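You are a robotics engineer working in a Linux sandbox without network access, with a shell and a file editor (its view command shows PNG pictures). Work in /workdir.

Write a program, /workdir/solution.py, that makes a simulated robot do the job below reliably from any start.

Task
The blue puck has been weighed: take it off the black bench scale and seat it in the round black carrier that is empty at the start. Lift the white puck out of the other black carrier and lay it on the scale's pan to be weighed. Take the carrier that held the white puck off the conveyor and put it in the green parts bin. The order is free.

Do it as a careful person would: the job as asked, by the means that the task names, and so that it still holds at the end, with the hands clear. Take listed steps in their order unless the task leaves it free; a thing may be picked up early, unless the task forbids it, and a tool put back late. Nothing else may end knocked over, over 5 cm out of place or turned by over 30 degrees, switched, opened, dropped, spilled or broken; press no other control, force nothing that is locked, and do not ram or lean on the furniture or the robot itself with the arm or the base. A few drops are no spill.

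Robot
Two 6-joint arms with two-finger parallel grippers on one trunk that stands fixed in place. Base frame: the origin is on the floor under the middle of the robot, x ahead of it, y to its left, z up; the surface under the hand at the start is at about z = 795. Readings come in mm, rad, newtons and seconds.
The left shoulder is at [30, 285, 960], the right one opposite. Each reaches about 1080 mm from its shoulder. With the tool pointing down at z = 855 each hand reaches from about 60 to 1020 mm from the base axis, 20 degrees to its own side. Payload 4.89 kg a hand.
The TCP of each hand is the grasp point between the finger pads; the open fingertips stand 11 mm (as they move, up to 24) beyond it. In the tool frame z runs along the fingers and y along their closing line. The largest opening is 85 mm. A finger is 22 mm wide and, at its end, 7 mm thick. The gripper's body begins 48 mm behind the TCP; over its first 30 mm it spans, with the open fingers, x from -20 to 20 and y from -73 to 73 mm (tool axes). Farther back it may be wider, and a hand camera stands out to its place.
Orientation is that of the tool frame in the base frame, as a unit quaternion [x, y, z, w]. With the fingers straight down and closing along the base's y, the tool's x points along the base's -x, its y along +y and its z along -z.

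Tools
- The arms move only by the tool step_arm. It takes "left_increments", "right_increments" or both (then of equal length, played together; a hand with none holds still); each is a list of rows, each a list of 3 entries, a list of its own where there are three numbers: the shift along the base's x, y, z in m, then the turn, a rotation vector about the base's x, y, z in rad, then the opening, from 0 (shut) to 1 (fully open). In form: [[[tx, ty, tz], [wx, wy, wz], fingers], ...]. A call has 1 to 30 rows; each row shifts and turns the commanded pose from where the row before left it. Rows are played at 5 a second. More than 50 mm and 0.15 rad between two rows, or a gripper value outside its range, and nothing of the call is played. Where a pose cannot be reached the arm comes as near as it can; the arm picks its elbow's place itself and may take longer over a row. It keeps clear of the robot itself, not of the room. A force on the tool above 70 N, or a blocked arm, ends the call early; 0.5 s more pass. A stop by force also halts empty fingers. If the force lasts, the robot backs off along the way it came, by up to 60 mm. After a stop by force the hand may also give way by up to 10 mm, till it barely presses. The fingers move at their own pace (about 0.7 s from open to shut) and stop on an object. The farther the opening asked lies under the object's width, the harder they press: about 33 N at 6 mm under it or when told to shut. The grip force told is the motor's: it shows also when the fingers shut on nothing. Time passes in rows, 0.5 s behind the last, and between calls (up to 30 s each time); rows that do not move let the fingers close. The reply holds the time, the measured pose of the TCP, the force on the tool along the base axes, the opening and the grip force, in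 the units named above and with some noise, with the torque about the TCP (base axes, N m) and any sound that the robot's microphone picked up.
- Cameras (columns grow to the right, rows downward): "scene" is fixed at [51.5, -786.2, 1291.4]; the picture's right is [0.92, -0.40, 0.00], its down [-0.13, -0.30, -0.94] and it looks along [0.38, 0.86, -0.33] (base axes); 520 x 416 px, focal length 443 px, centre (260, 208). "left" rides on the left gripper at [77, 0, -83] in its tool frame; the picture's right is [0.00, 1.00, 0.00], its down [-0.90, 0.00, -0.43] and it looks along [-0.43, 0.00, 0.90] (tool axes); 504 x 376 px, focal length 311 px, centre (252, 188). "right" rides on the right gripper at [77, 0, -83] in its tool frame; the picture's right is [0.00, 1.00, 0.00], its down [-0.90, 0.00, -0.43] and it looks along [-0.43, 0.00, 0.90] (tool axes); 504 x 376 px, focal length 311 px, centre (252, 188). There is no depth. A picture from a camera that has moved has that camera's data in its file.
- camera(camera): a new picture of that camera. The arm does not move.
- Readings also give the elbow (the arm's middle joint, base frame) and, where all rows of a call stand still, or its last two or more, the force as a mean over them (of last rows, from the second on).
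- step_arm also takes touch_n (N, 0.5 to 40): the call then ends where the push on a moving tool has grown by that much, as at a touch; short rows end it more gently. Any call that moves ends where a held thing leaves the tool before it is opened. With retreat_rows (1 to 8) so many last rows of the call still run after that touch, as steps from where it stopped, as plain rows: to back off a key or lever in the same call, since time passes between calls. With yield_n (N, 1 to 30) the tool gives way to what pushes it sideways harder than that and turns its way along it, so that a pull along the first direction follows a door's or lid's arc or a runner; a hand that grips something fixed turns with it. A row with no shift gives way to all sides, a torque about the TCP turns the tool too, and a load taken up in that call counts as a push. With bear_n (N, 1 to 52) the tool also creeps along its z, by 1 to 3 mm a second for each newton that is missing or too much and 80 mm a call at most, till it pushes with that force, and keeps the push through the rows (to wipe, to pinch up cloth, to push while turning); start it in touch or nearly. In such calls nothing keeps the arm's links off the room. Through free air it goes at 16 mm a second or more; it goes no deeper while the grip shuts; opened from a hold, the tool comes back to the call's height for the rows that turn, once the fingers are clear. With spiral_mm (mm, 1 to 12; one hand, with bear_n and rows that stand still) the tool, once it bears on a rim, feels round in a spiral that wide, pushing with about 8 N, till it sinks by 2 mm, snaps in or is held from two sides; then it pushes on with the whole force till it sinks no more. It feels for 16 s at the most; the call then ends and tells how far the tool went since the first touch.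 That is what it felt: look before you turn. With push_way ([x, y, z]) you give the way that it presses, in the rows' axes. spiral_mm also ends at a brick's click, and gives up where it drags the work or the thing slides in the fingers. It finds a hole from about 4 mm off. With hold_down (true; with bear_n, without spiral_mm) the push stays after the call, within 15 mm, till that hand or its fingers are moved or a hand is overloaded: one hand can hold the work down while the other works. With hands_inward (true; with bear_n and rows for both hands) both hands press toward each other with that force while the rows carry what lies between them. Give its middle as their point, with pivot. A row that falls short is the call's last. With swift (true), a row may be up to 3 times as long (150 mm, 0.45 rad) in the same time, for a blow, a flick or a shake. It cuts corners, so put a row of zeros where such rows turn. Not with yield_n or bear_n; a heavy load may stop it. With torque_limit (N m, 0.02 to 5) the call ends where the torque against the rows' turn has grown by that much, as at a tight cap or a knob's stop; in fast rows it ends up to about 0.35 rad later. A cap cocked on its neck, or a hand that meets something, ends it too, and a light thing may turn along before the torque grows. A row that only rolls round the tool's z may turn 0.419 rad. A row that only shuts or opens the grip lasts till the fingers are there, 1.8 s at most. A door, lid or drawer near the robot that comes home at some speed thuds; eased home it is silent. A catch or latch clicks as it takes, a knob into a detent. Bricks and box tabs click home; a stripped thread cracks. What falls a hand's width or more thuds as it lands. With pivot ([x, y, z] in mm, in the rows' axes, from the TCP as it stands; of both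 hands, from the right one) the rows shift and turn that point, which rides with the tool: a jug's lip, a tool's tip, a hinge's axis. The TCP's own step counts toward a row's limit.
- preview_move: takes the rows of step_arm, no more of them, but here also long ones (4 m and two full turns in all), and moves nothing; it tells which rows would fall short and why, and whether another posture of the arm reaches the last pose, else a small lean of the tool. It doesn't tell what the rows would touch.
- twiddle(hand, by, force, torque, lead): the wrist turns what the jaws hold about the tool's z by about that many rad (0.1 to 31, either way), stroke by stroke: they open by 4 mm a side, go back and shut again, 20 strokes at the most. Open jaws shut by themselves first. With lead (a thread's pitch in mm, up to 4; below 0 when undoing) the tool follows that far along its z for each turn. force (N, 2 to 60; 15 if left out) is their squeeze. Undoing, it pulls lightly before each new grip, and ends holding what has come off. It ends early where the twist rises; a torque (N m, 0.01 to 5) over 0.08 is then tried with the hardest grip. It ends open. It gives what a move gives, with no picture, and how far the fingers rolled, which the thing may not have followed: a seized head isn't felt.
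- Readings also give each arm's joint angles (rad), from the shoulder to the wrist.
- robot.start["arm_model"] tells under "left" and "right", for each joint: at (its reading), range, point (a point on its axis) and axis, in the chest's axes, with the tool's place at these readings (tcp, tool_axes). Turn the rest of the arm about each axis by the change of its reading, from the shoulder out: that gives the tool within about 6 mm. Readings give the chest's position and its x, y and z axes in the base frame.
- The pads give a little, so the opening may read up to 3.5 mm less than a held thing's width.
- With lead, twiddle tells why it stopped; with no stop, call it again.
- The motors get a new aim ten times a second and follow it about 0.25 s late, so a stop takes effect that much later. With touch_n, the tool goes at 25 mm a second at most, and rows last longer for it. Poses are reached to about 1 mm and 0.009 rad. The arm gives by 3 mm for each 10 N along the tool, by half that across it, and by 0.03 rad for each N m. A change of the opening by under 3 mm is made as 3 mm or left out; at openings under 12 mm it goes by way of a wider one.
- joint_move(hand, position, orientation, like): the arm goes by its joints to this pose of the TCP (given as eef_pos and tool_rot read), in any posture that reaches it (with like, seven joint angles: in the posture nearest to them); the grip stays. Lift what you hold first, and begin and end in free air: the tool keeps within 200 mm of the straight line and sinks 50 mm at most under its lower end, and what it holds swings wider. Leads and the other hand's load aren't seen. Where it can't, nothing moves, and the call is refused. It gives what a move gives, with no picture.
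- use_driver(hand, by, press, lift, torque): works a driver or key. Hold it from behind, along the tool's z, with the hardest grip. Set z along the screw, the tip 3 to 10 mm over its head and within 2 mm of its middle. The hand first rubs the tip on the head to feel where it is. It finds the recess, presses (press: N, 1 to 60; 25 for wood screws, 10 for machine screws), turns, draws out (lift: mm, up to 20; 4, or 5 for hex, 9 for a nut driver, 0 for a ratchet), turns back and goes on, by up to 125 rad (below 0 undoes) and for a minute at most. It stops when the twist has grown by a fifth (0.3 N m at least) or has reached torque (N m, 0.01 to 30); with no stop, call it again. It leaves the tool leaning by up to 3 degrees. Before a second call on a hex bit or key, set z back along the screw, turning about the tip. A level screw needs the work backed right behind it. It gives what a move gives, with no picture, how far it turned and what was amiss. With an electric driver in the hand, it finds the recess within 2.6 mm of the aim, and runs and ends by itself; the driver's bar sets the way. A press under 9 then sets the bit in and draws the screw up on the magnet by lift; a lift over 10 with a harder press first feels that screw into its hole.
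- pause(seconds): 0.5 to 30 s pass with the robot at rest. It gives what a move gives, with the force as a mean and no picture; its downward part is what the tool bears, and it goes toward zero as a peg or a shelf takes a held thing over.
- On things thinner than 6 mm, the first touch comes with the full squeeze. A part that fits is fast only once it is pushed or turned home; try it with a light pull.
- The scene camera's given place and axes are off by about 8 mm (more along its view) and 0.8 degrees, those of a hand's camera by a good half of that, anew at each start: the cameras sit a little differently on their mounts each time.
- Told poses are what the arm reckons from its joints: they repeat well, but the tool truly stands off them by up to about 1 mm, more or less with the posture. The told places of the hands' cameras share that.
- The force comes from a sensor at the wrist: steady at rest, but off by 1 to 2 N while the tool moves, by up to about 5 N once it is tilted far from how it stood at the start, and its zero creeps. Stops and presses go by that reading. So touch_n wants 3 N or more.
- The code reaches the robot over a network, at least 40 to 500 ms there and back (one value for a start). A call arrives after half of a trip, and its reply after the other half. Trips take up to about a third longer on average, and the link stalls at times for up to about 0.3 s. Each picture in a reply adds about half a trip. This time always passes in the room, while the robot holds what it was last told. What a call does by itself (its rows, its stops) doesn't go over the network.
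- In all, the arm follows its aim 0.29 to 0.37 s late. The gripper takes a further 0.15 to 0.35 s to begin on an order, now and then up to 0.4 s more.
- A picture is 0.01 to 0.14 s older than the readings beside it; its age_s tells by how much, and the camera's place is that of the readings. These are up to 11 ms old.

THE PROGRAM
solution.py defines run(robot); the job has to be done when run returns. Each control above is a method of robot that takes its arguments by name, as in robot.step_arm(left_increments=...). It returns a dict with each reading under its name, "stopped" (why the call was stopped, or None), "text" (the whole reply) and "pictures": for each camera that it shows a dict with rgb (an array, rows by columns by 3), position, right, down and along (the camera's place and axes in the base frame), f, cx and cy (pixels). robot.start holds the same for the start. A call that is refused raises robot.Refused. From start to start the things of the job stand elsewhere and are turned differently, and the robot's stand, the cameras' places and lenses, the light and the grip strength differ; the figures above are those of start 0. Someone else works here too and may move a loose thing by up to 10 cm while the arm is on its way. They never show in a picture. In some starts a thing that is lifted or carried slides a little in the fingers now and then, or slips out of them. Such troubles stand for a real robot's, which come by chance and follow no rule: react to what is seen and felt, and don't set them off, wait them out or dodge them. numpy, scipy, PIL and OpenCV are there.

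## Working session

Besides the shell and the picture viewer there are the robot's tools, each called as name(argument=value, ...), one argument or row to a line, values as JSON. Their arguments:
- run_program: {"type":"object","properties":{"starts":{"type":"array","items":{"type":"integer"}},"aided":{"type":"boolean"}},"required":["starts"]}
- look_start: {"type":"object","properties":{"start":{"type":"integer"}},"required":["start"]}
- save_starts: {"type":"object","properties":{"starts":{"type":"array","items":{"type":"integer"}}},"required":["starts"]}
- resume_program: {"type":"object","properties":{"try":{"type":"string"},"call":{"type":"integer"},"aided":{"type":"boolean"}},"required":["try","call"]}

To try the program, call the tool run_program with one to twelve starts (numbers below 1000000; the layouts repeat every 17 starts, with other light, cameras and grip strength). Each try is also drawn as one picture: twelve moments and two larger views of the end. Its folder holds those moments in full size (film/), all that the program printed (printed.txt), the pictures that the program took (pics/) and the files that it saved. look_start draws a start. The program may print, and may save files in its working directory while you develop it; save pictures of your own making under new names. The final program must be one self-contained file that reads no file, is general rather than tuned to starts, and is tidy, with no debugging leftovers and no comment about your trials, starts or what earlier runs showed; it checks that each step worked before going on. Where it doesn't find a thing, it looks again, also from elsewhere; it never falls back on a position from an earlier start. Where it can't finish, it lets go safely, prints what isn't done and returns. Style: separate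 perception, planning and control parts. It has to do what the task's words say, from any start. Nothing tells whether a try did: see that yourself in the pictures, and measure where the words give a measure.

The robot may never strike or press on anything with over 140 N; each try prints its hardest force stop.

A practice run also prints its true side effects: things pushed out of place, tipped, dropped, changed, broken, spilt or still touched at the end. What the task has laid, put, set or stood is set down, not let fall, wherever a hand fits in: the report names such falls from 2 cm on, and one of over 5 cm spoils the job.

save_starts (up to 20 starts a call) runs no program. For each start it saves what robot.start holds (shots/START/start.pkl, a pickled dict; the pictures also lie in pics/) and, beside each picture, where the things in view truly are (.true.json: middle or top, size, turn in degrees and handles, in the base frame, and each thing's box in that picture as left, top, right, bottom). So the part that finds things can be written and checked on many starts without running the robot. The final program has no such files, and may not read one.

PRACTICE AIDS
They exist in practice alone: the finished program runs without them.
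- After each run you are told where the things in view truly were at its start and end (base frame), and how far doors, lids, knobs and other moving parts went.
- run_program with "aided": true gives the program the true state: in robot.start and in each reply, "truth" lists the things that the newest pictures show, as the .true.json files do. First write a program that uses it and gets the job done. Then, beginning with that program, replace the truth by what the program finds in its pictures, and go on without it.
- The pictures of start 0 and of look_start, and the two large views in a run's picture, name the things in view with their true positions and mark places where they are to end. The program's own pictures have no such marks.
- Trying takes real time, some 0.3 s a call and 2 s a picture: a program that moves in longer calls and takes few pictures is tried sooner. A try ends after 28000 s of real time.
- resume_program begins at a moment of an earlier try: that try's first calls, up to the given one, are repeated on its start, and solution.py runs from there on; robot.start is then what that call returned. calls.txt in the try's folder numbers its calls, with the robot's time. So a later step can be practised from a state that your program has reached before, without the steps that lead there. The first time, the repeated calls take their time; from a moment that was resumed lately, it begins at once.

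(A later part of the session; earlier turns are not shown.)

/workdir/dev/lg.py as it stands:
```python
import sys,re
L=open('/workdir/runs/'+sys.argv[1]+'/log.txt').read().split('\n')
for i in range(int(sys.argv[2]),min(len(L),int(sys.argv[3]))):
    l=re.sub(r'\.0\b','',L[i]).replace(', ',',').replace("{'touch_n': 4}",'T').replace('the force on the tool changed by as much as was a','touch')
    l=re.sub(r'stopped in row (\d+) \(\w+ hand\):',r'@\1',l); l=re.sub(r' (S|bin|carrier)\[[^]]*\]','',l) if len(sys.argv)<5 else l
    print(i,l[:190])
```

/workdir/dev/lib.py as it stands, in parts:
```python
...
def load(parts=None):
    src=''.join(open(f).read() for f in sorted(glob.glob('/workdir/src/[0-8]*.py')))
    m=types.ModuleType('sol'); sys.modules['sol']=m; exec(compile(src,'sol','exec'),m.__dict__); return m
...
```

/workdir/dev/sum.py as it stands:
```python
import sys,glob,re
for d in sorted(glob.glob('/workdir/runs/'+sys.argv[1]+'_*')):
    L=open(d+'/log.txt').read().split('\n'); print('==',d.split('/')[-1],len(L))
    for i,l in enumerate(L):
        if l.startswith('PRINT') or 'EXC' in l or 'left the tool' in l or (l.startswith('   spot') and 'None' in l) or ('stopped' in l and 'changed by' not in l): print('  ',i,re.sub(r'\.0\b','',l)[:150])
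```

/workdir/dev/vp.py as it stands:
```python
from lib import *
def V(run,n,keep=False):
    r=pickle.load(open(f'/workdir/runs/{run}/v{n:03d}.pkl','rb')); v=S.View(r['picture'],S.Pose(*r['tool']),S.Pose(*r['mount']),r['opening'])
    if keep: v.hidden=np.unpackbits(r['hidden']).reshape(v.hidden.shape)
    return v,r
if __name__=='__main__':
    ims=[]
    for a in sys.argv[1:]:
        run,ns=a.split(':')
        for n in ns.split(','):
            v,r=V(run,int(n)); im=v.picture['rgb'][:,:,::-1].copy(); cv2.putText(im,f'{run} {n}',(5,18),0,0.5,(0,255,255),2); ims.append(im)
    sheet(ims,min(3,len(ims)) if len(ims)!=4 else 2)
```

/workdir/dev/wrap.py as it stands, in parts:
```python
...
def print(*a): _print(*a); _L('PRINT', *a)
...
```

run_program(
  starts=[11,12,13,14,16,17,18,19,20,21,22,23],
  aided=true,
)

```text
start 11: the program ran to its end; ended at 191 s after 125 calls; force stops 0; side effects: none; picture: runs/019_start11/film.png
truly, at the start (base frame, mm): puck middle [488.0, -135.0, 822.0], turned -90.0 degrees; carrier top [504.0, -310.0, 803.0], turned 121.0 degrees; puck middle [796.0, 114.0, 963.0], turned -90.0 degrees; bench scale pan top [488.0, -135.0, 813.0], turned -90.0 degrees; puck carrier middle [796.0, 114.0, 952.0], turned -90.0 degrees; good bin top [411.0, 295.0, 799.0], turned 46.0 degrees; start button middle [689.0, -355.0, 874.0], slid to -0.0 (shut 0.0, open 4.0); stop button middle [689.0, -417.0, 874.0], slid to -0.0 (shut 0.0, open 4.0); reset button middle [689.0, -479.0, 874.0], slid to -0.0 (shut 0.0, open 4.0); direction switch middle [790.0, -370.0, 881.0], turned to -30.0 degrees (shut -30.0, open 30.0); jog button middle [689.0, -541.0, 874.0], slid to -0.0 (shut 0.0, open 4.0); camera hold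 switch middle [790.0, -465.0, 881.0], turned to -30.0 degrees (shut -30.0, open 30.0); parts bin middle [411.0, 295.0, 857.0], turned 46.0 degrees; puck carrier middle [504.0, -310.0, 801.0], turned 121.0 degrees; read button middle [689.0, -603.0, 874.0], slid to -0.0 (shut 0.0, open 4.0); speed dial middle [790.0, -560.0, 881.0], turned to 0.0 degrees (shut -60.0, open 60.0)
truly, at the end (base frame, mm): puck middle [503.0, -310.0, 812.0], turned -90.0 degrees; carrier top [504.0, -310.0, 803.0], turned 121.0 degrees; puck middle [488.0, -139.0, 822.0], turned -90.0 degrees; bench scale pan top [488.0, -135.0, 813.0], turned -90.0 degrees; puck carrier middle [414.0, 296.0, 805.0], turned -103.0 degrees; good bin top [411.0, 295.0, 799.0], turned 46.0 degrees; stop button middle [689.0, -417.0, 874.0], slid to -0.0 (shut 0.0, open 4.0); parts bin middle [411.0, 295.0, 857.0], turned 46.0 degrees; start button middle [689.0, -355.0, 874.0], slid to -0.0 (shut 0.0, open 4.0); puck carrier middle [504.0, -310.0, 801.0], turned 121.0 degrees
truly, parts that move: start button slides from 0 (shut) to 4 (open) mm: -0 at the start, -0 to -0 on the way, -0 at the end; stop button slides from 0 (shut) to 4 (open) mm: -0 at the start, -0 to -0 on the way, -0 at the end; reset button slides from 0 (shut) to 4 (open) mm: -0 at the start, -0 to -0 on the way, -0 at the end; direction switch turns from -30 (shut) to 30 (open) degrees: -30 at the start, -30 to -30 on the way, -30 at the end; jog button slides from 0 (shut) to 4 (open) mm: -0 at the start, -0 to -0 on the way, -0 at the end; camera hold switch turns from -30 (shut) to 30 (open) degrees: -30 at the start, -30 to -30 on the way, -30 at the end; read button slides from 0 (shut) to 4 (open) mm: -0 at the start, -0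 to -0 on the way, -0 at the end; speed dial turns from -60 (shut) to 60 (open) degrees: 0 at the start, 0 to 0 on the way, 0 at the end
All three steps are done.

start 12: the program ran to its end; ended at 186 s after 147 calls; force stops 0; side effects: none; picture: runs/019_start12/film.png
truly, at the start (base frame, mm): puck middle [588.0, -135.0, 822.0], turned -90.0 degrees; carrier top [504.0, -365.0, 803.0], turned -120.0 degrees; puck middle [896.0, 114.0, 963.0], turned -90.0 degrees; bench scale pan top [588.0, -135.0, 813.0], turned -90.0 degrees; puck carrier middle [896.0, 114.0, 952.0], turned -90.0 degrees; good bin top [428.0, 137.0, 799.0], turned -125.0 degrees; stop button middle [789.0, -417.0, 874.0], slid to -0.0 (shut 0.0, open 4.0); reset button middle [789.0, -479.0, 874.0], slid to -0.0 (shut 0.0, open 4.0); start button middle [789.0, -355.0, 874.0], slid to -0.0 (shut 0.0, open 4.0); jog button middle [789.0, -541.0, 874.0], slid to -0.0 (shut 0.0, open 4.0); puck carrier middle [504.0, -365.0, 801.0], turned -120.0 degrees; parts bin middle [428.0, 137.0, 857.0], turned -125.0 degrees; direction switch middle [890.0, -370.0, 881.0], turned to -30.0 degrees (shut -30.0, open 30.0); camera hold switch middle [890.0, -465.0, 881.0], turned to -30.0 degrees (shut -30.0, open 30.0); bench scale tare button middle [484.0, -190.0, 814.0], slid to -0.0 (shut 0.0, open 2.0); zero button middle [789.0, -665.0, 874.0], slid to -0.0 (shut 0.0, open 4.0)
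truly, at the end (base frame, mm): puck middle [504.0, -366.0, 812.0], turned -90.0 degrees; carrier top [504.0, -365.0, 803.0], turned -120.0 degrees; puck middle [590.0, -136.0, 822.0], turned -90.0 degrees; bench scale pan top [588.0, -135.0, 813.0], turned -90.0 degrees; puck carrier middle [405.0, 155.0, 805.0], turned 22.0 degrees; good bin top [428.0, 137.0, 799.0], turned -125.0 degrees; start button middle [789.0, -355.0, 874.0], slid to -0.0 (shut 0.0, open 4.0); parts bin middle [428.0, 137.0, 857.0], turned -125.0 degrees; puck carrier middle [504.0, -365.0, 801.0], turned -120.0 degrees
truly, parts that move: stop button slides from 0 (shut) to 4 (open) mm: -0 at the start, -0 to -0 on the way, -0 at the end; reset button slides from 0 (shut) to 4 (open) mm: -0 at the start, -0 to -0 on the way, -0 at the end; start button slides from 0 (shut) to 4 (open) mm: -0 at the start, -0 to -0 on the way, -0 at the end; jog button slides from 0 (shut) to 4 (open) mm: -0 at the start, -0 to -0 on the way, -0 at the end; direction switch turns from -30 (shut) to 30 (open) degrees: -30 at the start, -30 to -30 on the way, -30 at the end; camera hold switch turns from -30 (shut) to 30 (open) degrees: -30 at the start, -30 to -30 on the way, -30 at the end; bench scale tare button slides from 0 (shut) to 2 (open) mm: -0 at the start, -0 to -0 on the way, -0 at the end; zero button slides from 0 (shut) to 4 (open) mm: -0 at the start, -0 to -0 on the way, -0 at the end
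Setback: the conveyor's carrier slipped out of the fingers.
All three steps are done.

start 13: the program ran to its end; ended at 195 s after 126 calls; force stops 0; side effects: none; picture: runs/019_start13/film.png
truly, at the start (base frame, mm): puck middle [588.0, -35.0, 822.0], turned -90.0 degrees; carrier top [640.0, -208.0, 803.0], turned -153.0 degrees; puck middle [896.0, 214.0, 963.0], turned -90.0 degrees; bench scale pan top [588.0, -35.0, 813.0], turned -90.0 degrees; puck carrier middle [896.0, 214.0, 952.0], turned -90.0 degrees; good bin top [500.0, 422.0, 799.0], turned -72.0 degrees; parts bin middle [500.0, 422.0, 857.0], turned -72.0 degrees; bench scale tare button middle [484.0, -90.0, 814.0], slid to -0.0 (shut 0.0, open 2.0); bench scale middle [570.0, -35.0, 804.0], turned -90.0 degrees
truly, at the end (base frame, mm): puck middle [640.0, -208.0, 812.0], turned -91.0 degrees; carrier top [640.0, -208.0, 803.0], turned -153.0 degrees; puck middle [590.0, -29.0, 822.0], turned -90.0 degrees; bench scale pan top [588.0, -35.0, 813.0], turned -90.0 degrees; puck carrier middle [531.0, 429.0, 805.0], turned -104.0 degrees; good bin top [500.0, 422.0, 799.0], turned -72.0 degrees; stop button middle [789.0, -317.0, 874.0], slid to -0.0 (shut 0.0, open 4.0); start button middle [789.0, -255.0, 874.0], slid to -0.0 (shut 0.0, open 4.0); parts bin middle [500.0, 422.0, 857.0], turned -72.0 degrees; puck carrier middle [640.0, -208.0, 801.0], turned -153.0 degrees
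truly, parts that move: bench scale tare button slides from 0 (shut) to 2 (open) mm: -0 at the start, -0 to -0 on the way, -0 at the end; stop button slides from 0 (shut) to 4 (open) mm: -0 at the start, -0 to -0 on the way, -0 at the end; reset button slides from 0 (shut) to 4 (open) mm: -0 at the start, -0 to -0 on the way, -0 at the end; start button slides from 0 (shut) to 4 (open) mm: -0 at the start, -0 to -0 on the way, -0 at the end; direction switch turns from -30 (shut) to 30 (open) degrees: -30 at the start, -30 to -30 on the way, -30 at the end; camera hold switch turns from -30 (shut) to 30 (open) degrees: -30 at the start, -30 to -30 on the way, -30 at the end; speed dial turns from -60 (shut) to 60 (open) degrees: 0 at the start, 0 to 0 on the way, 0 at the end; zero button slides from 0 (shut) to 4 (open) mm: -0 at the start, -0 to -0 on the way, -0 at the end
All three steps are done.

start 14: the program ran to its end; ended at 151 s after 132 calls; force stops 0; side effects: none; picture: runs/019_start14/film.png
truly, at the start (base frame, mm): puck middle [588.0, -85.0, 822.0], turned -90.0 degrees; carrier top [605.0, -278.0, 803.0], turned 99.0 degrees; puck middle [896.0, 164.0, 963.0], turned -90.0 degrees; bench scale pan top [588.0, -85.0, 813.0], turned -90.0 degrees; puck carrier middle [896.0, 164.0, 952.0], turned -90.0 degrees; good bin top [537.0, 370.0, 799.0], turned 21.0 degrees; bench scale tare button middle [484.0, -140.0, 814.0], slid to -0.0 (shut 0.0, open 2.0); puck carrier middle [605.0, -278.0, 801.0], turned 99.0 degrees; bench scale middle [570.0, -85.0, 804.0], turned -90.0 degrees; parts bin middle [537.0, 370.0, 857.0], turned 21.0 degrees; start button middle [789.0, -305.0, 874.0], slid to -0.0 (shut 0.0, open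 4.0); stop button middle [789.0, -367.0, 874.0], slid to -0.0 (shut 0.0, open 4.0)
truly, at the end (base frame, mm): puck middle [605.0, -278.0, 812.0], turned -90.0 degrees; carrier top [605.0, -278.0, 803.0], turned 99.0 degrees; puck middle [590.0, -86.0, 822.0], turned -90.0 degrees; bench scale pan top [588.0, -85.0, 813.0], turned -90.0 degrees; puck carrier middle [542.0, 372.0, 805.0], turned -128.0 degrees; good bin top [537.0, 370.0, 799.0], turned 21.0 degrees; start button middle [789.0, -305.0, 874.0], slid to -0.0 (shut 0.0, open 4.0); parts bin middle [537.0, 370.0, 857.0], turned 21.0 degrees; puck carrier middle [605.0, -278.0, 801.0], turned 99.0 degrees
truly, parts that move: bench scale tare button slides from 0 (shut) to 2 (open) mm: -0 at the start, -0 to -0 on the way, -0 at the end; start button slides from 0 (shut) to 4 (open) mm: -0 at the start, -0 to -0 on the way, -0 at the end; stop button slides from 0 (shut) to 4 (open) mm: -0 at the start, -0 to -0 on the way, -0 at the end; reset button slides from 0 (shut) to 4 (open) mm: -0 at the start, -0 to -0 on the way, -0 at the end; read button slides from 0 (shut) to 4 (open) mm: -0 at the start, -0 to -0 on the way, -0 at the end; direction switch turns from -30 (shut) to 30 (open) degrees: -30 at the start, -30 to -30 on the way, -30 at the end; camera hold switch turns from -30 (shut) to 30 (open) degrees: -30 at the start, -30 to -30 on the way, -30 at the end; speed dial turns from -60 (shut) to 60 (open) degrees: 0 at the start, 0 to 0 on the way, 0 at the end
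All three steps are done.

start 16: the program ran to its end; ended at 164 s after 123 calls; force stops 0; side effects: none; picture: runs/019_start16/film.png
truly, at the start (base frame, mm): puck middle [488.0, -135.0, 822.0], turned -90.0 degrees; carrier top [423.0, -389.0, 803.0], turned 54.0 degrees; puck middle [796.0, 114.0, 963.0], turned -90.0 degrees; bench scale pan top [488.0, -135.0, 813.0], turned -90.0 degrees; puck carrier middle [796.0, 114.0, 952.0], turned -90.0 degrees; start button middle [689.0, -355.0, 874.0], slid to -0.0 (shut 0.0, open 4.0); parts bin middle [304.0, 110.0, 857.0], turned -143.0 degrees; stop button middle [689.0, -417.0, 874.0], slid to -0.0 (shut 0.0, open 4.0); bench scale tare button middle [384.0, -190.0, 814.0], slid to -0.0 (shut 0.0, open 2.0); puck carrier middle [423.0, -389.0, 801.0], turned 54.0 degrees; bench scale middle [470.0, -135.0, 804.0], turned -90.0 degrees; reset button middle [689.0, -479.0, 874.0], slid to -0.0 (shut 0.0, open 4.0)
truly, at the end (base frame, mm): puck middle [423.0, -389.0, 812.0], turned -90.0 degrees; carrier top [423.0, -389.0, 803.0], turned 54.0 degrees; puck middle [488.0, -136.0, 822.0], turned -90.0 degrees; bench scale pan top [488.0, -135.0, 813.0], turned -90.0 degrees; puck carrier middle [305.0, 109.0, 805.0], turned -112.0 degrees; good bin top [304.0, 110.0, 799.0], turned -143.0 degrees; stop button middle [689.0, -417.0, 874.0], slid to -0.0 (shut 0.0, open 4.0); reset button middle [689.0, -479.0, 874.0], slid to -0.0 (shut 0.0, open 4.0); parts bin middle [304.0, 110.0, 857.0], turned -143.0 degrees; start button middle [689.0, -355.0, 874.0], slid to -0.0 (shut 0.0, open 4.0); puck carrier middle [423.0, -389.0, 801.0], turned 54.0 degrees
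truly, parts that move: start button slides from 0 (shut) to 4 (open) mm: -0 at the start, -0 to -0 on the way, -0 at the end; stop button slides from 0 (shut) to 4 (open) mm: -0 at the start, -0 to -0 on the way, -0 at the end; bench scale tare button slides from 0 (shut) to 2 (open) mm: -0 at the start, -0 to -0 on the way, -0 at the end; reset button slides from 0 (shut) to 4 (open) mm: -0 at the start, -0 to -0 on the way, -0 at the end; jog button slides from 0 (shut) to 4 (open) mm: -0 at the start, -0 to -0 on the way, -0 at the end; read button slides from 0 (shut) to 4 (open) mm: -0 at the start, -0 to -0 on the way, -0 at the end; direction switch turns from -30 (shut) to 30 (open) degrees: -30 at the start, -30 to -30 on the way, -30 at the end; speed dial turns from -60 (shut) to 60 (open) degrees: 0 at the start, 0 to 0 on the way, 0 at the end
All three steps are done.

start 17: the program ran to its end; ended at 187 s after 142 calls; force stops 0; side effects: none; picture: runs/019_start17/film.png
truly, at the start (base frame, mm): puck middle [488.0, -135.0, 822.0], turned -90.0 degrees; carrier top [266.0, -159.0, 803.0], turned 57.0 degrees; puck middle [796.0, 114.0, 963.0], turned -90.0 degrees; bench scale pan top [488.0, -135.0, 813.0], turned -90.0 degrees; puck carrier middle [796.0, 114.0, 952.0], turned -90.0 degrees; good bin top [332.0, 181.0, 799.0], turned -175.0 degrees; start button middle [689.0, -355.0, 874.0], slid to -0.0 (shut 0.0, open 4.0); parts bin middle [332.0, 181.0, 857.0], turned -175.0 degrees; bench scale tare button middle [384.0, -190.0, 814.0], slid to -0.0 (shut 0.0, open 2.0); stop button middle [689.0, -417.0, 874.0], slid to -0.0 (shut 0.0, open 4.0); bench scale middle [470.0, -135.0, 804.0], turned -90.0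 degrees; reset button middle [689.0, -479.0, 874.0], slid to -0.0 (shut 0.0, open 4.0); direction switch middle [790.0, -370.0, 881.0], turned to -30.0 degrees (shut -30.0, open 30.0)
truly, at the end (base frame, mm): puck middle [266.0, -159.0, 812.0], turned -95.0 degrees; carrier top [266.0, -159.0, 803.0], turned 57.0 degrees; puck middle [490.0, -139.0, 822.0], turned -93.0 degrees; bench scale pan top [488.0, -135.0, 813.0], turned -90.0 degrees; puck carrier middle [331.0, 199.0, 805.0], turned -144.0 degrees; good bin top [332.0, 181.0, 799.0], turned -175.0 degrees; parts bin middle [332.0, 181.0, 857.0], turned -175.0 degrees; start button middle [689.0, -355.0, 874.0], slid to -0.0 (shut 0.0, open 4.0)
truly, parts that move: start button slides from 0 (shut) to 4 (open) mm: -0 at the start, -0 to -0 on the way, -0 at the end; bench scale tare button slides from 0 (shut) to 2 (open) mm: -0 at the start, -0 to -0 on the way, -0 at the end; stop button slides from 0 (shut) to 4 (open) mm: -0 at the start, -0 to -0 on the way, -0 at the end; reset button slides from 0 (shut) to 4 (open) mm: -0 at the start, -0 to -0 on the way, -0 at the end; direction switch turns from -30 (shut) to 30 (open) degrees: -30 at the start, -30 to -30 on the way, -30 at the end; jog button slides from 0 (shut) to 4 (open) mm: -0 at the start, -0 to -0 on the way, -0 at the end; read button slides from 0 (shut) to 4 (open) mm: -0 at the start, -0 to -0 on the way, -0 at the end
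All three steps are done.

start 18: the program ran to its end; ended at 180 s after 125 calls; force stops 0; side effects: none; picture: runs/019_start18/film.png
truly, at the start (base frame, mm): puck middle [538.0, -35.0, 822.0], turned -90.0 degrees; carrier top [451.0, -211.0, 803.0], turned -15.0 degrees; puck middle [846.0, 214.0, 963.0], turned -90.0 degrees; bench scale pan top [538.0, -35.0, 813.0], turned -90.0 degrees; puck carrier middle [846.0, 214.0, 952.0], turned -90.0 degrees; good bin top [486.0, 321.0, 799.0], turned -37.0 degrees; start button middle [739.0, -255.0, 874.0], slid to -0.0 (shut 0.0, open 4.0); puck carrier middle [451.0, -211.0, 801.0], turned -15.0 degrees; bench scale tare button middle [434.0, -90.0, 814.0], slid to -0.0 (shut 0.0, open 2.0); stop button middle [739.0, -317.0, 874.0], slid to -0.0 (shut 0.0, open 4.0); bench scale middle [520.0, -35.0, 804.0], turned -90.0 degrees; parts bin middle [486.0, 321.0, 857.0], turned -37.0 degrees; reset button middle [739.0, -379.0, 874.0], slid to -0.0 (shut 0.0, open 4.0); direction switch middle [840.0, -270.0, 881.0], turned to -30.0 degrees (shut -30.0, open 30.0); jog button middle [739.0, -441.0, 874.0], slid to -0.0 (shut 0.0, open 4.0); camera hold switch middle [840.0, -365.0, 881.0], turned to -30.0 degrees (shut -30.0, open 30.0)
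truly, at the end (base frame, mm): puck middle [451.0, -211.0, 812.0], turned -90.0 degrees; carrier top [451.0, -211.0, 803.0], turned -15.0 degrees; puck middle [537.0, -35.0, 822.0], turned -93.0 degrees; bench scale pan top [538.0, -35.0, 813.0], turned -90.0 degrees; puck carrier middle [471.0, 296.0, 805.0], turned 175.0 degrees; good bin top [486.0, 321.0, 799.0], turned -37.0 degrees; parts bin middle [486.0, 321.0, 857.0], turned -37.0 degrees; stop button middle [739.0, -317.0, 874.0], slid to -0.0 (shut 0.0, open 4.0); reset button middle [739.0, -379.0, 874.0], slid to -0.0 (shut 0.0, open 4.0); start button middle [739.0, -255.0, 874.0], slid to -0.0 (shut 0.0, open 4.0); puck carrier middle [451.0, -211.0, 801.0], turned -15.0 degrees
truly, parts that move: start button slides from 0 (shut) to 4 (open) mm: -0 at the start, -0 to -0 on the way, -0 at the end; bench scale tare button slides from 0 (shut) to 2 (open) mm: -0 at the start, -0 to -0 on the way, -0 at the end; stop button slides from 0 (shut) to 4 (open) mm: -0 at the start, -0 to -0 on the way, -0 at the end; reset button slides from 0 (shut) to 4 (open) mm: -0 at the start, -0 to -0 on the way, -0 at the end; direction switch turns from -30 (shut) to 30 (open) degrees: -30 at the start, -30 to -30 on the way, -30 at the end; jog button slides from 0 (shut) to 4 (open) mm: -0 at the start, -0 to -0 on the way, -0 at the end; camera hold switch turns from -30 (shut) to 30 (open) degrees: -30 at the start, -30 to -30 on the way, -30 at the end
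Setback: the conveyor's carrier slipped out of the fingers.
All three steps are done.

start 19: the program ran to its end; ended at 173 s after 124 calls; force stops 0; side effects: none; picture: runs/019_start19/film.png
truly, at the start (base frame, mm): puck middle [538.0, -135.0, 822.0], turned -90.0 degrees; carrier top [617.0, -356.0, 803.0], turned 138.0 degrees; puck middle [846.0, 114.0, 963.0], turned -90.0 degrees; bench scale pan top [538.0, -135.0, 813.0], turned -90.0 degrees; puck carrier middle [846.0, 114.0, 952.0], turned -90.0 degrees; good bin top [435.0, 261.0, 799.0], turned 18.0 degrees; start button middle [739.0, -355.0, 874.0], slid to -0.0 (shut 0.0, open 4.0); stop button middle [739.0, -417.0, 874.0], slid to -0.0 (shut 0.0, open 4.0); puck carrier middle [617.0, -356.0, 801.0], turned 138.0 degrees; reset button middle [739.0, -479.0, 874.0], slid to -0.0 (shut 0.0, open 4.0); direction switch middle [840.0, -370.0, 881.0], turned to -30.0 degrees (shut -30.0, open 30.0); bench scale tare button middle [434.0, -190.0, 814.0], slid to -0.0 (shut 0.0, open 2.0); bench scale middle [520.0, -135.0, 804.0], turned -90.0 degrees; parts bin middle [435.0, 261.0, 857.0], turned 18.0 degrees; jog button middle [739.0, -541.0, 874.0], slid to -0.0 (shut 0.0, open 4.0); camera hold switch middle [840.0, -465.0, 881.0], turned to -30.0 degrees (shut -30.0, open 30.0)
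truly, at the end (base frame, mm): puck middle [617.0, -356.0, 812.0], turned -89.0 degrees; carrier top [617.0, -356.0, 803.0], turned 138.0 degrees; puck middle [536.0, -136.0, 822.0], turned -90.0 degrees; bench scale pan top [538.0, -135.0, 813.0], turned -90.0 degrees; puck carrier middle [444.0, 249.0, 805.0], turned -131.0 degrees; good bin top [435.0, 261.0, 799.0], turned 18.0 degrees; parts bin middle [435.0, 261.0, 857.0], turned 18.0 degrees; stop button middle [739.0, -417.0, 874.0], slid to -0.0 (shut 0.0, open 4.0); start button middle [739.0, -355.0, 874.0], slid to -0.0 (shut 0.0, open 4.0); puck carrier middle [617.0, -356.0, 801.0], turned 138.0 degrees
truly, parts that move: start button slides from 0 (shut) to 4 (open) mm: -0 at the start, -0 to -0 on the way, -0 at the end; stop button slides from 0 (shut) to 4 (open) mm: -0 at the start, -0 to -0 on the way, -0 at the end; reset button slides from 0 (shut) to 4 (open) mm: -0 at the start, -0 to -0 on the way, -0 at the end; direction switch turns from -30 (shut) to 30 (open) degrees: -30 at the start, -30 to -30 on the way, -30 at the end; bench scale tare button slides from 0 (shut) to 2 (open) mm: -0 at the start, -0 to -0 on the way, -0 at the end; jog button slides from 0 (shut) to 4 (open) mm: -0 at the start, -0 to -0 on the way, -0 at the end; camera hold switch turns from -30 (shut) to 30 (open) degrees: -30 at the start, -30 to -30 on the way, -30 at the end; read button slides from 0 (shut) to 4 (open) mm: -0 at the start, -0 to -0 on the way, -0 at the end
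All three steps are done.

start 20: the program ran to its end; ended at 198 s after 145 calls; force stops 0; side effects: none; picture: runs/019_start20/film.png
truly, at the start (base frame, mm): puck middle [538.0, -85.0, 822.0], turned -90.0 degrees; carrier top [483.0, -320.0, 803.0], turned -7.0 degrees; puck middle [846.0, 164.0, 963.0], turned -90.0 degrees; bench scale pan top [538.0, -85.0, 813.0], turned -90.0 degrees; puck carrier middle [846.0, 164.0, 952.0], turned -90.0 degrees; good bin top [488.0, 154.0, 799.0], turned -163.0 degrees; parts bin middle [488.0, 154.0, 857.0], turned -163.0 degrees; puck carrier middle [483.0, -320.0, 801.0], turned -7.0 degrees; start button middle [739.0, -305.0, 874.0], slid to -0.0 (shut 0.0, open 4.0); bench scale tare button middle [434.0, -140.0, 814.0], slid to -0.0 (shut 0.0, open 2.0)
truly, at the end (base frame, mm): puck middle [483.0, -321.0, 812.0], turned -92.0 degrees; carrier top [483.0, -320.0, 803.0], turned -7.0 degrees; puck middle [537.0, -85.0, 822.0], turned -90.0 degrees; bench scale pan top [538.0, -85.0, 813.0], turned -90.0 degrees; puck carrier middle [492.0, 146.0, 805.0], turned -15.0 degrees; good bin top [488.0, 154.0, 799.0], turned -163.0 degrees; parts bin middle [488.0, 154.0, 857.0], turned -163.0 degrees; stop button middle [739.0, -367.0, 874.0], slid to -0.0 (shut 0.0, open 4.0); start button middle [739.0, -305.0, 874.0], slid to -0.0 (shut 0.0, open 4.0); puck carrier middle [483.0, -320.0, 801.0], turned -7.0 degrees
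truly, parts that move: start button slides from 0 (shut) to 4 (open) mm: -0 at the start, -0 to -0 on the way, -0 at the end; bench scale tare button slides from 0 (shut) to 2 (open) mm: -0 at the start, -0 to -0 on the way, -0 at the end; stop button slides from 0 (shut) to 4 (open) mm: -0 at the start, -0 to -0 on the way, -0 at the end; reset button slides from 0 (shut) to 4 (open) mm: -0 at the start, -0 to -0 on the way, -0 at the end; direction switch turns from -30 (shut) to 30 (open) degrees: -30 at the start, -30 to -30 on the way, -30 at the end; camera hold switch turns from -30 (shut) to 30 (open) degrees: -30 at the start, -30 to -30 on the way, -30 at the end; zero button slides from 0 (shut) to 4 (open) mm: -0 at the start, -0 to -0 on the way, -0 at the end
Setback: the blue puck slipped out of the fingers.
Setback: the conveyor's carrier slipped out of the fingers.
All three steps are done.

start 21: the program ran to its end; ended at 173 s after 128 calls; force stops 0; side effects: none; picture: runs/019_start21/film.png
truly, at the start (base frame, mm): puck middle [538.0, -35.0, 822.0], turned -90.0 degrees; carrier top [428.0, -229.0, 803.0], turned 11.0 degrees; puck middle [846.0, 214.0, 963.0], turned -90.0 degrees; bench scale pan top [538.0, -35.0, 813.0], turned -90.0 degrees; puck carrier middle [846.0, 214.0, 952.0], turned -90.0 degrees; good bin top [465.0, 367.0, 799.0], turned 145.0 degrees; start button middle [739.0, -255.0, 874.0], slid to -0.0 (shut 0.0, open 4.0); bench scale tare button middle [434.0, -90.0, 814.0], slid to -0.0 (shut 0.0, open 2.0); bench scale middle [520.0, -35.0, 804.0], turned -90.0 degrees; puck carrier middle [428.0, -229.0, 801.0], turned 11.0 degrees; stop button middle [739.0, -317.0, 874.0], slid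 to -0.0 (shut 0.0, open 4.0); parts bin middle [465.0, 367.0, 857.0], turned 145.0 degrees; reset button middle [739.0, -379.0, 874.0], slid to -0.0 (shut 0.0, open 4.0); direction switch middle [840.0, -270.0, 881.0], turned to -30.0 degrees (shut -30.0, open 30.0); jog button middle [739.0, -441.0, 874.0], slid to -0.0 (shut 0.0, open 4.0)
truly, at the end (base frame, mm): puck middle [427.0, -229.0, 812.0], turned -90.0 degrees; carrier top [428.0, -229.0, 803.0], turned 11.0 degrees; puck middle [537.0, -37.0, 822.0], turned -90.0 degrees; bench scale pan top [538.0, -35.0, 813.0], turned -90.0 degrees; puck carrier middle [450.0, 341.0, 805.0], turned 178.0 degrees; good bin top [465.0, 367.0, 799.0], turned 145.0 degrees; parts bin middle [465.0, 367.0, 857.0], turned 145.0 degrees; stop button middle [739.0, -317.0, 874.0], slid to -0.0 (shut 0.0, open 4.0); reset button middle [739.0, -379.0, 874.0], slid to -0.0 (shut 0.0, open 4.0); start button middle [739.0, -255.0, 874.0], slid to -0.0 (shut 0.0, open 4.0); jog button middle [739.0, -441.0, 874.0], slid to -0.0 (shut 0.0, open 4.0); read button middle [739.0, -503.0, 874.0], slid to -0.0 (shut 0.0, open 4.0); puck carrier middle [428.0, -229.0, 801.0], turned 11.0 degrees
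truly, parts that move: start button slides from 0 (shut) to 4 (open) mm: -0 at the start, -0 to -0 on the way, -0 at the end; bench scale tare button slides from 0 (shut) to 2 (open) mm: -0 at the start, -0 to -0 on the way, -0 at the end; stop button slides from 0 (shut) to 4 (open) mm: -0 at the start, -0 to -0 on the way, -0 at the end; reset button slides from 0 (shut) to 4 (open) mm: -0 at the start, -0 to -0 on the way, -0 at the end; direction switch turns from -30 (shut) to 30 (open) degrees: -30 at the start, -30 to -30 on the way, -30 at the end; jog button slides from 0 (shut) to 4 (open) mm: -0 at the start, -0 to -0 on the way, -0 at the end; read button slides from 0 (shut) to 4 (open) mm: -0 at the start, -0 to -0 on the way, -0 at the end; camera hold switch turns from -30 (shut) to 30 (open) degrees: -30 at the start, -30 to -30 on the way, -30 at the end
All three steps are done.

start 22: the program ran to its end; ended at 244 s after 192 calls; force stops 0; side effects: none; picture: runs/019_start22/film.png
truly, at the start (base frame, mm): puck middle [588.0, -85.0, 822.0], turned -90.0 degrees; carrier top [688.0, -290.0, 803.0], turned 123.0 degrees; puck middle [896.0, 164.0, 963.0], turned -90.0 degrees; bench scale pan top [588.0, -85.0, 813.0], turned -90.0 degrees; puck carrier middle [896.0, 164.0, 952.0], turned -90.0 degrees; good bin top [485.0, 375.0, 799.0], turned -174.0 degrees; parts bin middle [485.0, 375.0, 857.0], turned -174.0 degrees; bench scale tare button middle [484.0, -140.0, 814.0], slid to -0.0 (shut 0.0, open 2.0); bench scale middle [570.0, -85.0, 804.0], turned -90.0 degrees; start button middle [789.0, -305.0, 874.0], slid to -0.0 (shut 0.0, open 4.0); puck carrier middle [688.0, -290.0, 801.0], turned 123.0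 degrees; stop button middle [789.0, -367.0, 874.0], slid to -0.0 (shut 0.0, open 4.0)
truly, at the end (base frame, mm): puck middle [689.0, -291.0, 812.0], turned -85.0 degrees; carrier top [688.0, -290.0, 803.0], turned 123.0 degrees; puck middle [587.0, -85.0, 822.0], turned -95.0 degrees; bench scale pan top [588.0, -85.0, 813.0], turned -90.0 degrees; puck carrier middle [489.0, 363.0, 805.0], turned -113.0 degrees; good bin top [485.0, 375.0, 799.0], turned -174.0 degrees; reset button middle [789.0, -429.0, 874.0], slid to -0.0 (shut 0.0, open 4.0); start button middle [789.0, -305.0, 874.0], slid to -0.0 (shut 0.0, open 4.0); parts bin middle [485.0, 375.0, 857.0], turned -174.0 degrees; puck carrier middle [688.0, -290.0, 801.0], turned 123.0 degrees
truly, parts that move: bench scale tare button slides from 0 (shut) to 2 (open) mm: -0 at the start, -0 to -0 on the way, -0 at the end; start button slides from 0 (shut) to 4 (open) mm: -0 at the start, -0 to -0 on the way, -0 at the end; stop button slides from 0 (shut) to 4 (open) mm: -0 at the start, -0 to -0 on the way, -0 at the end; reset button slides from 0 (shut) to 4 (open) mm: -0 at the start, -0 to -0 on the way, -0 at the end; direction switch turns from -30 (shut) to 30 (open) degrees: -30 at the start, -30 to -30 on the way, -30 at the end; camera hold switch turns from -30 (shut) to 30 (open) degrees: -30 at the start, -30 to -30 on the way, -30 at the end; speed dial turns from -60 (shut) to 60 (open) degrees: 0 at the start, 0 to 0 on the way, 0 at the end; zero button slides from 0 (shut) to 4 (open) mm: -0 at the start, -0 to -0 on the way, -0 at the end
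Setback: the white puck slipped out of the fingers.
Setback: the white puck slipped out of the fingers.
Setback: the conveyor's carrier slipped out of the fingers.
All three steps are done.

start 23: the program ran to its end; ended at 150 s after 130 calls; force stops 0; side effects: none; picture: runs/019_start23/film.png
truly, at the start (base frame, mm): puck middle [588.0, -85.0, 822.0], turned -90.0 degrees; carrier top [606.0, -272.0, 803.0], turned -81.0 degrees; puck middle [896.0, 164.0, 963.0], turned -90.0 degrees; bench scale pan top [588.0, -85.0, 813.0], turned -90.0 degrees; puck carrier middle [896.0, 164.0, 952.0], turned -90.0 degrees; good bin top [487.0, 167.0, 799.0], turned 57.0 degrees; parts bin middle [487.0, 167.0, 857.0], turned 57.0 degrees; bench scale tare button middle [484.0, -140.0, 814.0], slid to -0.0 (shut 0.0, open 2.0); puck carrier middle [606.0, -272.0, 801.0], turned -81.0 degrees
truly, at the end (base frame, mm): puck middle [606.0, -272.0, 812.0], turned -90.0 degrees; carrier top [606.0, -272.0, 803.0], turned -81.0 degrees; puck middle [586.0, -84.0, 822.0], turned -90.0 degrees; bench scale pan top [588.0, -85.0, 813.0], turned -90.0 degrees; puck carrier middle [466.0, 182.0, 805.0], turned 25.0 degrees; good bin top [487.0, 167.0, 799.0], turned 57.0 degrees; parts bin middle [487.0, 167.0, 857.0], turned 57.0 degrees; stop button middle [789.0, -367.0, 874.0], slid to -0.0 (shut 0.0, open 4.0); reset button middle [789.0, -429.0, 874.0], slid to -0.0 (shut 0.0, open 4.0); start button middle [789.0, -305.0, 874.0], slid to -0.0 (shut 0.0, open 4.0); jog button middle [789.0, -491.0, 874.0], slid to -0.0 (shut 0.0, open 4.0); puck carrier middle [606.0, -272.0, 801.0], turned -81.0 degrees; read button middle [789.0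, -553.0, 874.0], slid to -0.0 (shut 0.0, open 4.0)
truly, parts that move: bench scale tare button slides from 0 (shut) to 2 (open) mm: -0 at the start, -0 to -0 on the way, -0 at the end; stop button slides from 0 (shut) to 4 (open) mm: -0 at the start, -0 to -0 on the way, -0 at the end; reset button slides from 0 (shut) to 4 (open) mm: -0 at the start, -0 to -0 on the way, -0 at the end; start button slides from 0 (shut) to 4 (open) mm: -0 at the start, -0 to -0 on the way, -0 at the end; jog button slides from 0 (shut) to 4 (open) mm: -0 at the start, -0 to -0 on the way, -0 at the end; read button slides from 0 (shut) to 4 (open) mm: -0 at the start, -0 to -0 on the way, -0 at the end; direction switch turns from -30 (shut) to 30 (open) degrees: -30 at the start, -30 to -30 on the way, -30 at the end; camera hold switch turns from -30 (shut) to 30 (open) degrees: -30 at the start, -30 to -30 on the way, -30 at the end
All three steps are done.
```

```bash
cd /workdir
cat > dev/slips.py <<'E'
import sys,glob,re
for p in sys.argv[1:]:
  for d in sorted(glob.glob('/workdir/runs/'+p+'_*')):
    try: L=open(d+'/log.txt').read().split('\n')
    except: continue
    for i,l in enumerate(L):
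        if 'slipped out' in l:
            j=max(k for k in range(i) if re.match(r'\d+ t',L[k])); m=re.match(r'\d+ t(\S+) (\w+) (\d+) .*?(\[.*?\])',L[j]); row=re.search(r'row (\d+)',L[j])
            g=max(k for k in range(j) if re.match(r'\d+ t',L[k]) and re.search(r' o (85|84|25|24|26)\.',L[k]))
            tg=float(re.match(r'\d+ t(\S+)',L[g+1]).group(1)); 
            pic=next((x for x in L[i:] if ' PIC ' in x),'')
            what='K' if 'carrier' in l else 'puck'
            print(d.split('/')[-1],i,l.split()[3][:5],f'dt {float(m.group(1))-tg:.1f} row {row and row.group(1)}/{m.group(3)}',m.group(4),'->',' '.join(re.findall(r'\b(?:'+what+(r'|bin' if what=='K' else '')+r')\[[^]]*\][-\d.]*',pic)).replace(', ',','))
E
python3 dev/slips.py 008 019; python3 dev/sum.py 019 | grep -v "All three\|slipped\|left the tool"
```

```text
008_start0 96 conve dt 1.3 row 3/3 [758.4, 92.7, 1012.9] -> K[795,113,952]
008_start1 38 blue dt 3.2 row 6/8 [454.9, -151.6, 861.6] -> puck[457,-98,824]2 puck[846,214,963]
008_start1 55 blue dt 3.5 row 5/5 [450.7, -212.9, 856.7] -> puck[451,-214,816]5 puck[846,214,963]
008_start1 118 conve dt 1.4 row 3/3 [808.2, 190.7, 1013.7] -> K[846,212,952] K[451,-213,801]
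008_start3 54 white dt 6.5 row 17/22 [543.7, -85.0, 1001.1] -> puck[483,-320,812] puck[566,-60,822]
008_start3 100 conve dt 1.3 row 3/3 [807.7, 186.7, 1013.2] -> K[846,166,952] K[483,-320,801] bin[488,154,857]
008_start8 113 conve dt 14.6 row 4/4 [473.9, 176.4, 840.3] -> K[483,147,805] bin[470,171,857] K[576,-272,801]
008_start9 55 white dt 2.5 row 1/22 [841.1, 109.5, 1009.0] -> puck[522,-396,812] puck[845,115,966]4
008_start9 102 conve dt 13.4 row 27/30 [375.8, 294.0, 880.3] -> K[402,279,805] bin[384,289,857] K[523,-397,801]
019_start12 92 conve dt 1.4 row 2/2 [856.8, 91.4, 997.7] -> K[894,112,952] K[504,-365,801]
019_start18 91 conve dt 17.4 row 1/1 [489.9, 325.2, 842.4] -> K[471,296,805] bin[486,321,857] K[451,-211,801]
019_start20 35 blue dt 4.7 row 7/11 [499.5, -247.6, 853.8] -> puck[515,-203,814]15 puck[846,164,963]
019_start20 111 conve dt 16.1 row 1/1 [499.3, 117.6, 846.2] -> K[492,146,805] bin[488,154,857] K[483,-320,801]
019_start22 68 white dt 1.5 row 2/2 [896.3, 163.3, 993.8] -> puck[689,-291,812] puck[896,163,963]
019_start22 87 white dt 7.0 row 20/23 [628.5, 0.6, 856.2] -> puck[689,-291,812] puck[675,88,804]
019_start22 134 conve dt 6.3 row 13/25 [815.0, 341.3, 1008.6] -> K[898,368,952] K[688,-290,801] bin[485,375,857]
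== 019_start11 123
== 019_start12 146
== 019_start13 124
== 019_start14 130
== 019_start16 121
== 019_start17 138
   3    spot carrier on the table None 0.5s
   23    spot carrier on the table None 0.6s
   27    spot carrier on the table None 0.7s
   31    spot carrier on the table None 1.0s
== 019_start18 124
== 019_start19 122
== 019_start20 144
== 019_start21 126
== 019_start22 191
== 019_start23 128
```

```bash
cd /workdir; python3 dev/lg.py 019_start17 0 42 | cut -c1-110 | grep -v "preview"; cd dev; python3 vp.py 019_start17:0,5,6,7,8,9
```

```text
0 2 t1.3 right 2  [424.7,-222.2,1175.5] yaw 0 tip 0 F [0.3,0,-0.2] o 85.3 
1 3 PIC 0 right [424.2,-222.7,1175.6]  | puck[488,-135,822] puck[796,114,963] K[796,114,952] K[266,-159,801]
2    spot blue puck [490.5,-138.6,821.5] tilt 0 sup 1.00 0.3s
3    spot carrier on the table None 0.5s
4    spot scale [472.3,-139.5,795] yaw -0.5 0.4s
5 5 t6.8 right 14  [475.9,-441.8,1211.3] yaw 90 tip 29 F [1,1.1,1.4] o 85.3 
6 7 t8.3 left 3  [385.1,270.3,1174.9] yaw 0 tip 0 F [-0.6,-0.4,-0.1] o 85.3 
7 8 PIC 1 left [385.1,269.7,1175.2]  | puck[488,-135,822] puck[796,114,963] K[796,114,952]
8    spot bin [329.6,181.6,795] yaw 95 0.2s
9 10 t10.6 left 3  [294.8,182.7,1185] yaw 0 tip 0 F [-0.5,0.5,0.4] o 85.3 
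10 11 PIC 2 left [295.1,182.9,1184.6]  | puck[488,-135,822] puck[796,114,963] K[796,114,952]
11    spot bin [332.4,181.9,795] yaw 95.4 0.3s
13 14 t14.8 left 11  [749.9,161,1216.3] yaw 0 tip 12 F [-0.9,-0.2,0.8] o 85.3 
14 15 PIC 3 left [750.6,160.6,1215.3]  | puck[488,-135,822] puck[796,114,963] K[796,114,952]
15    spot white puck [793.5,113.7,963.5] tilt 0 sup 1.00 1.2s
17 18 t17.9 left 2  [753.4,114.8,1164] yaw 0 tip 12 F [-0.8,-0.1,0.7] o 85.3 
18 19 PIC 4 left [753.8,114.3,1164.1]  | puck[488,-135,822] puck[796,114,963] K[796,114,952]
19    spot white puck [794.3,113.5,962.7] tilt 0 sup 1.00 0.0s
20 21 t22.1 left 14  [473.4,166.5,1208.9] yaw -90 tip 29 F [-0.3,-0.5,0.5] o 85.3 
21 23 t25.8 right 14  [424.3,-224.5,1172.9] yaw 0 tip 0 F [0.5,-0.4,-0.2] o 85.3 
22 24 PIC 5 right [424.1,-224.8,1173.2]  | puck[488,-135,822] puck[796,114,963] K[796,114,952] K[266,-159,801]
23    spot carrier on the table None 0.6s
24 26 t30.7 right 14  [476.6,-442.7,1210] yaw 90 tip 29 F [1.3,1.5,0.8] o 85.3 
25 28 t34.6 left 14  [382.6,271.5,1172.3] yaw 0 tip 0 F [-0.3,-0.3,0] o 85.3 
26 29 PIC 6 left [382.9,271.1,1172.3]  | puck[488,-135,822] puck[796,114,963] K[796,114,952]
27    spot carrier on the table None 0.7s
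28 31 t39.3 left 14  [473.5,165.7,1209.5] yaw -90 tip 29 F [-0.6,0.3,0.8] o 85.3 
29 33 t43.9 right 14  [575.6,44.7,1171.9] yaw 0 tip 0 F [-0.4,-0.2,-0.1] o 85.3 
30 34 PIC 7 right [575.7,44.4,1171.7]  | puck[488,-135,822] puck[796,114,963] K[796,114,952]
31    spot carrier on the table None 1.0s
32 36 t49.2 right 11  [235.4,-283.8,1173.1] yaw 0 tip 0 F [-0.1,-0.1,-0.3] o 85.3 
33 37 PIC 8 right [235.3,-284.1,1173]  | puck[488,-135,822] puck[796,114,963] K[796,114,952] K[266,-159,801]
34    spot carrier on the table [268.5,-162.7,801.5] tilt 0 sup 1.00 0.5s
35 39 t52.2 right 6  [280.8,-165.2,963] yaw 0 tip 0 F [0.4,-0.6,0.2] o 85.3 
36 40 PIC 9 right [280.9,-165.9,962.8]  | puck[488,-135,822] puck[796,114,963] K[796,114,952] K[266,-159,801]
37    spot carrier on the table [266.8,-161.3,801.5] tilt 0 sup 1.00 0.0s
38 42 t53.7 right 1  [278.9,-164.3,964.2] yaw 0 tip 0 F [0.1,-0.1,0.1] o 85.3 
39 43 PIC 10 right [278.6,-164.4,964]  | puck[488,-135,822] puck[796,114,963] K[796,114,952] K[266,-159,801]
40    spot carrier on the table [266.7,-160.9,801.5] tilt 0 sup 1.00 0.0s
41 45 t57 right 6  [503.2,-141.5,985.8] yaw 0 tip 0 F [-0.1,-0.6,-0.2] o 85.3 
```

View /workdir/dev/z.png

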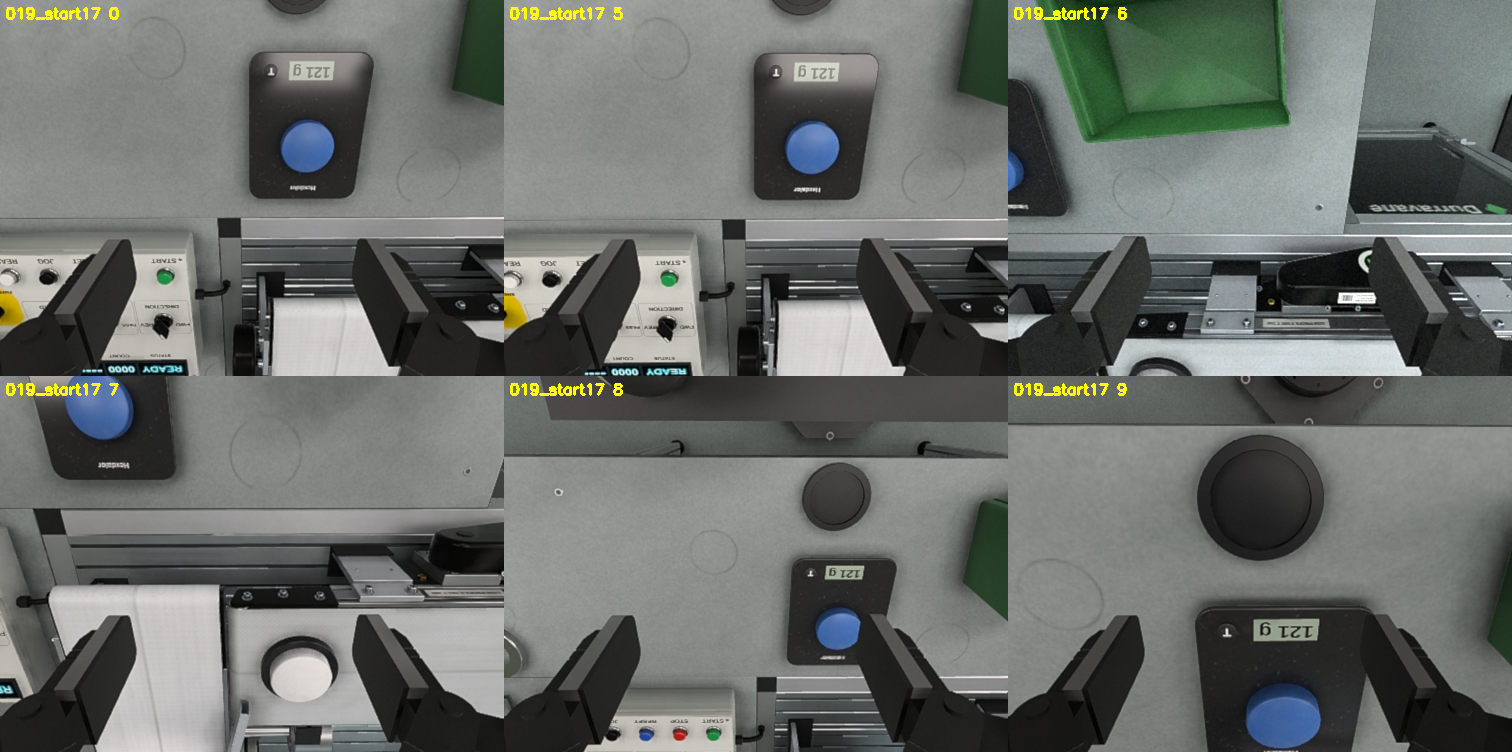

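```bash
cd /workdir; python3 - <<'E'
import glob,pickle,re
for d in sorted(glob.glob('runs/00[45]_*')):
    txt=open(d+'/printed.txt').read()
    c=open(d+'/calls.txt').read()
    fs=sorted(glob.glob(d+'/p*_*.pkl'))
    if not fs: continue
    last=None
    for f in fs:
        r=pickle.load(open(f,'rb'))
        T=[t for t in r.get('truth',[]) if t['name']=='puck carrier' and t['centre'][1]>-100]
        if T: last=(f.split('/')[-1],T[0]['centre'],T[0].get('tilt'))
    print(d,last,[l[:150] for l in txt.split('\n') if 'left the' in l or 'lost' in l.lower()][:3])
E
ls runs/019_start22 | head -20; tail -3 runs/019_start22/calls.txt; head -c 600 runs/005_start6/printed.txt
```

```text
runs/004_start0 ('p24_left.pkl', [821.0, 192.0, 952.0], 0) ['go [ 548. -135. 1013.] left t 44.4 [547.8, -135.1, 1013.3] [0.0, 0.995, -0.001, 0.105] F [0.4, 0.0, -0.3] T [0.0, 0.06, 0.01] open 26.8 0.9 stop stopp']
runs/004_start1 ('p24_left.pkl', [478.0, 328.0, 805.0], 180) ['go [ 507.2  346.8 1004.6] left t 69.2 [498.5, 337.0, 1006.6] [-0.107, 0.993, -0.048, -0.033] F [0.3, -0.2, -0.1] T [0.0, 0.03, 0.0] open 0.0 27.6 stop']
runs/004_start2 ('p24_left.pkl', [439.0, 247.0, 805.0], 0) []
runs/005_start10 ('p24_left.pkl', [366.0, 302.0, 805.0], 0) []
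runs/005_start3 ('p24_left.pkl', [838.0, 163.0, 952.0], 0) []
runs/005_start4 ('p24_left.pkl', [457.0, 357.0, 805.0], 0) []
runs/005_start5 ('p24_left.pkl', [486.0, 362.0, 805.0], 0) []
runs/005_start6 ('p24_left.pkl', [692.0, 166.0, 801.0], 0) []
runs/005_start7 ('p24_left.pkl', [846.0, 214.0, 952.0], 0) []
runs/005_start8 ('p24_left.pkl', [474.0, 158.0, 805.0], 0) []
runs/005_start9 ('p24_left.pkl', [396.0, 280.0, 805.0], 0) []
calls.txt
film
film.png
log.txt
pics
printed.txt
solution.py
v000.pkl
v001.pkl
v002.pkl
v003.pkl
v004.pkl
v005.pkl
v006.pkl
v007.pkl
v008.pkl
v009.pkl
v010.pkl
v011.pkl
v012.pkl
190 239.3 s camera
191 239.8 s preview_move
192 243.4 s step_arm
```

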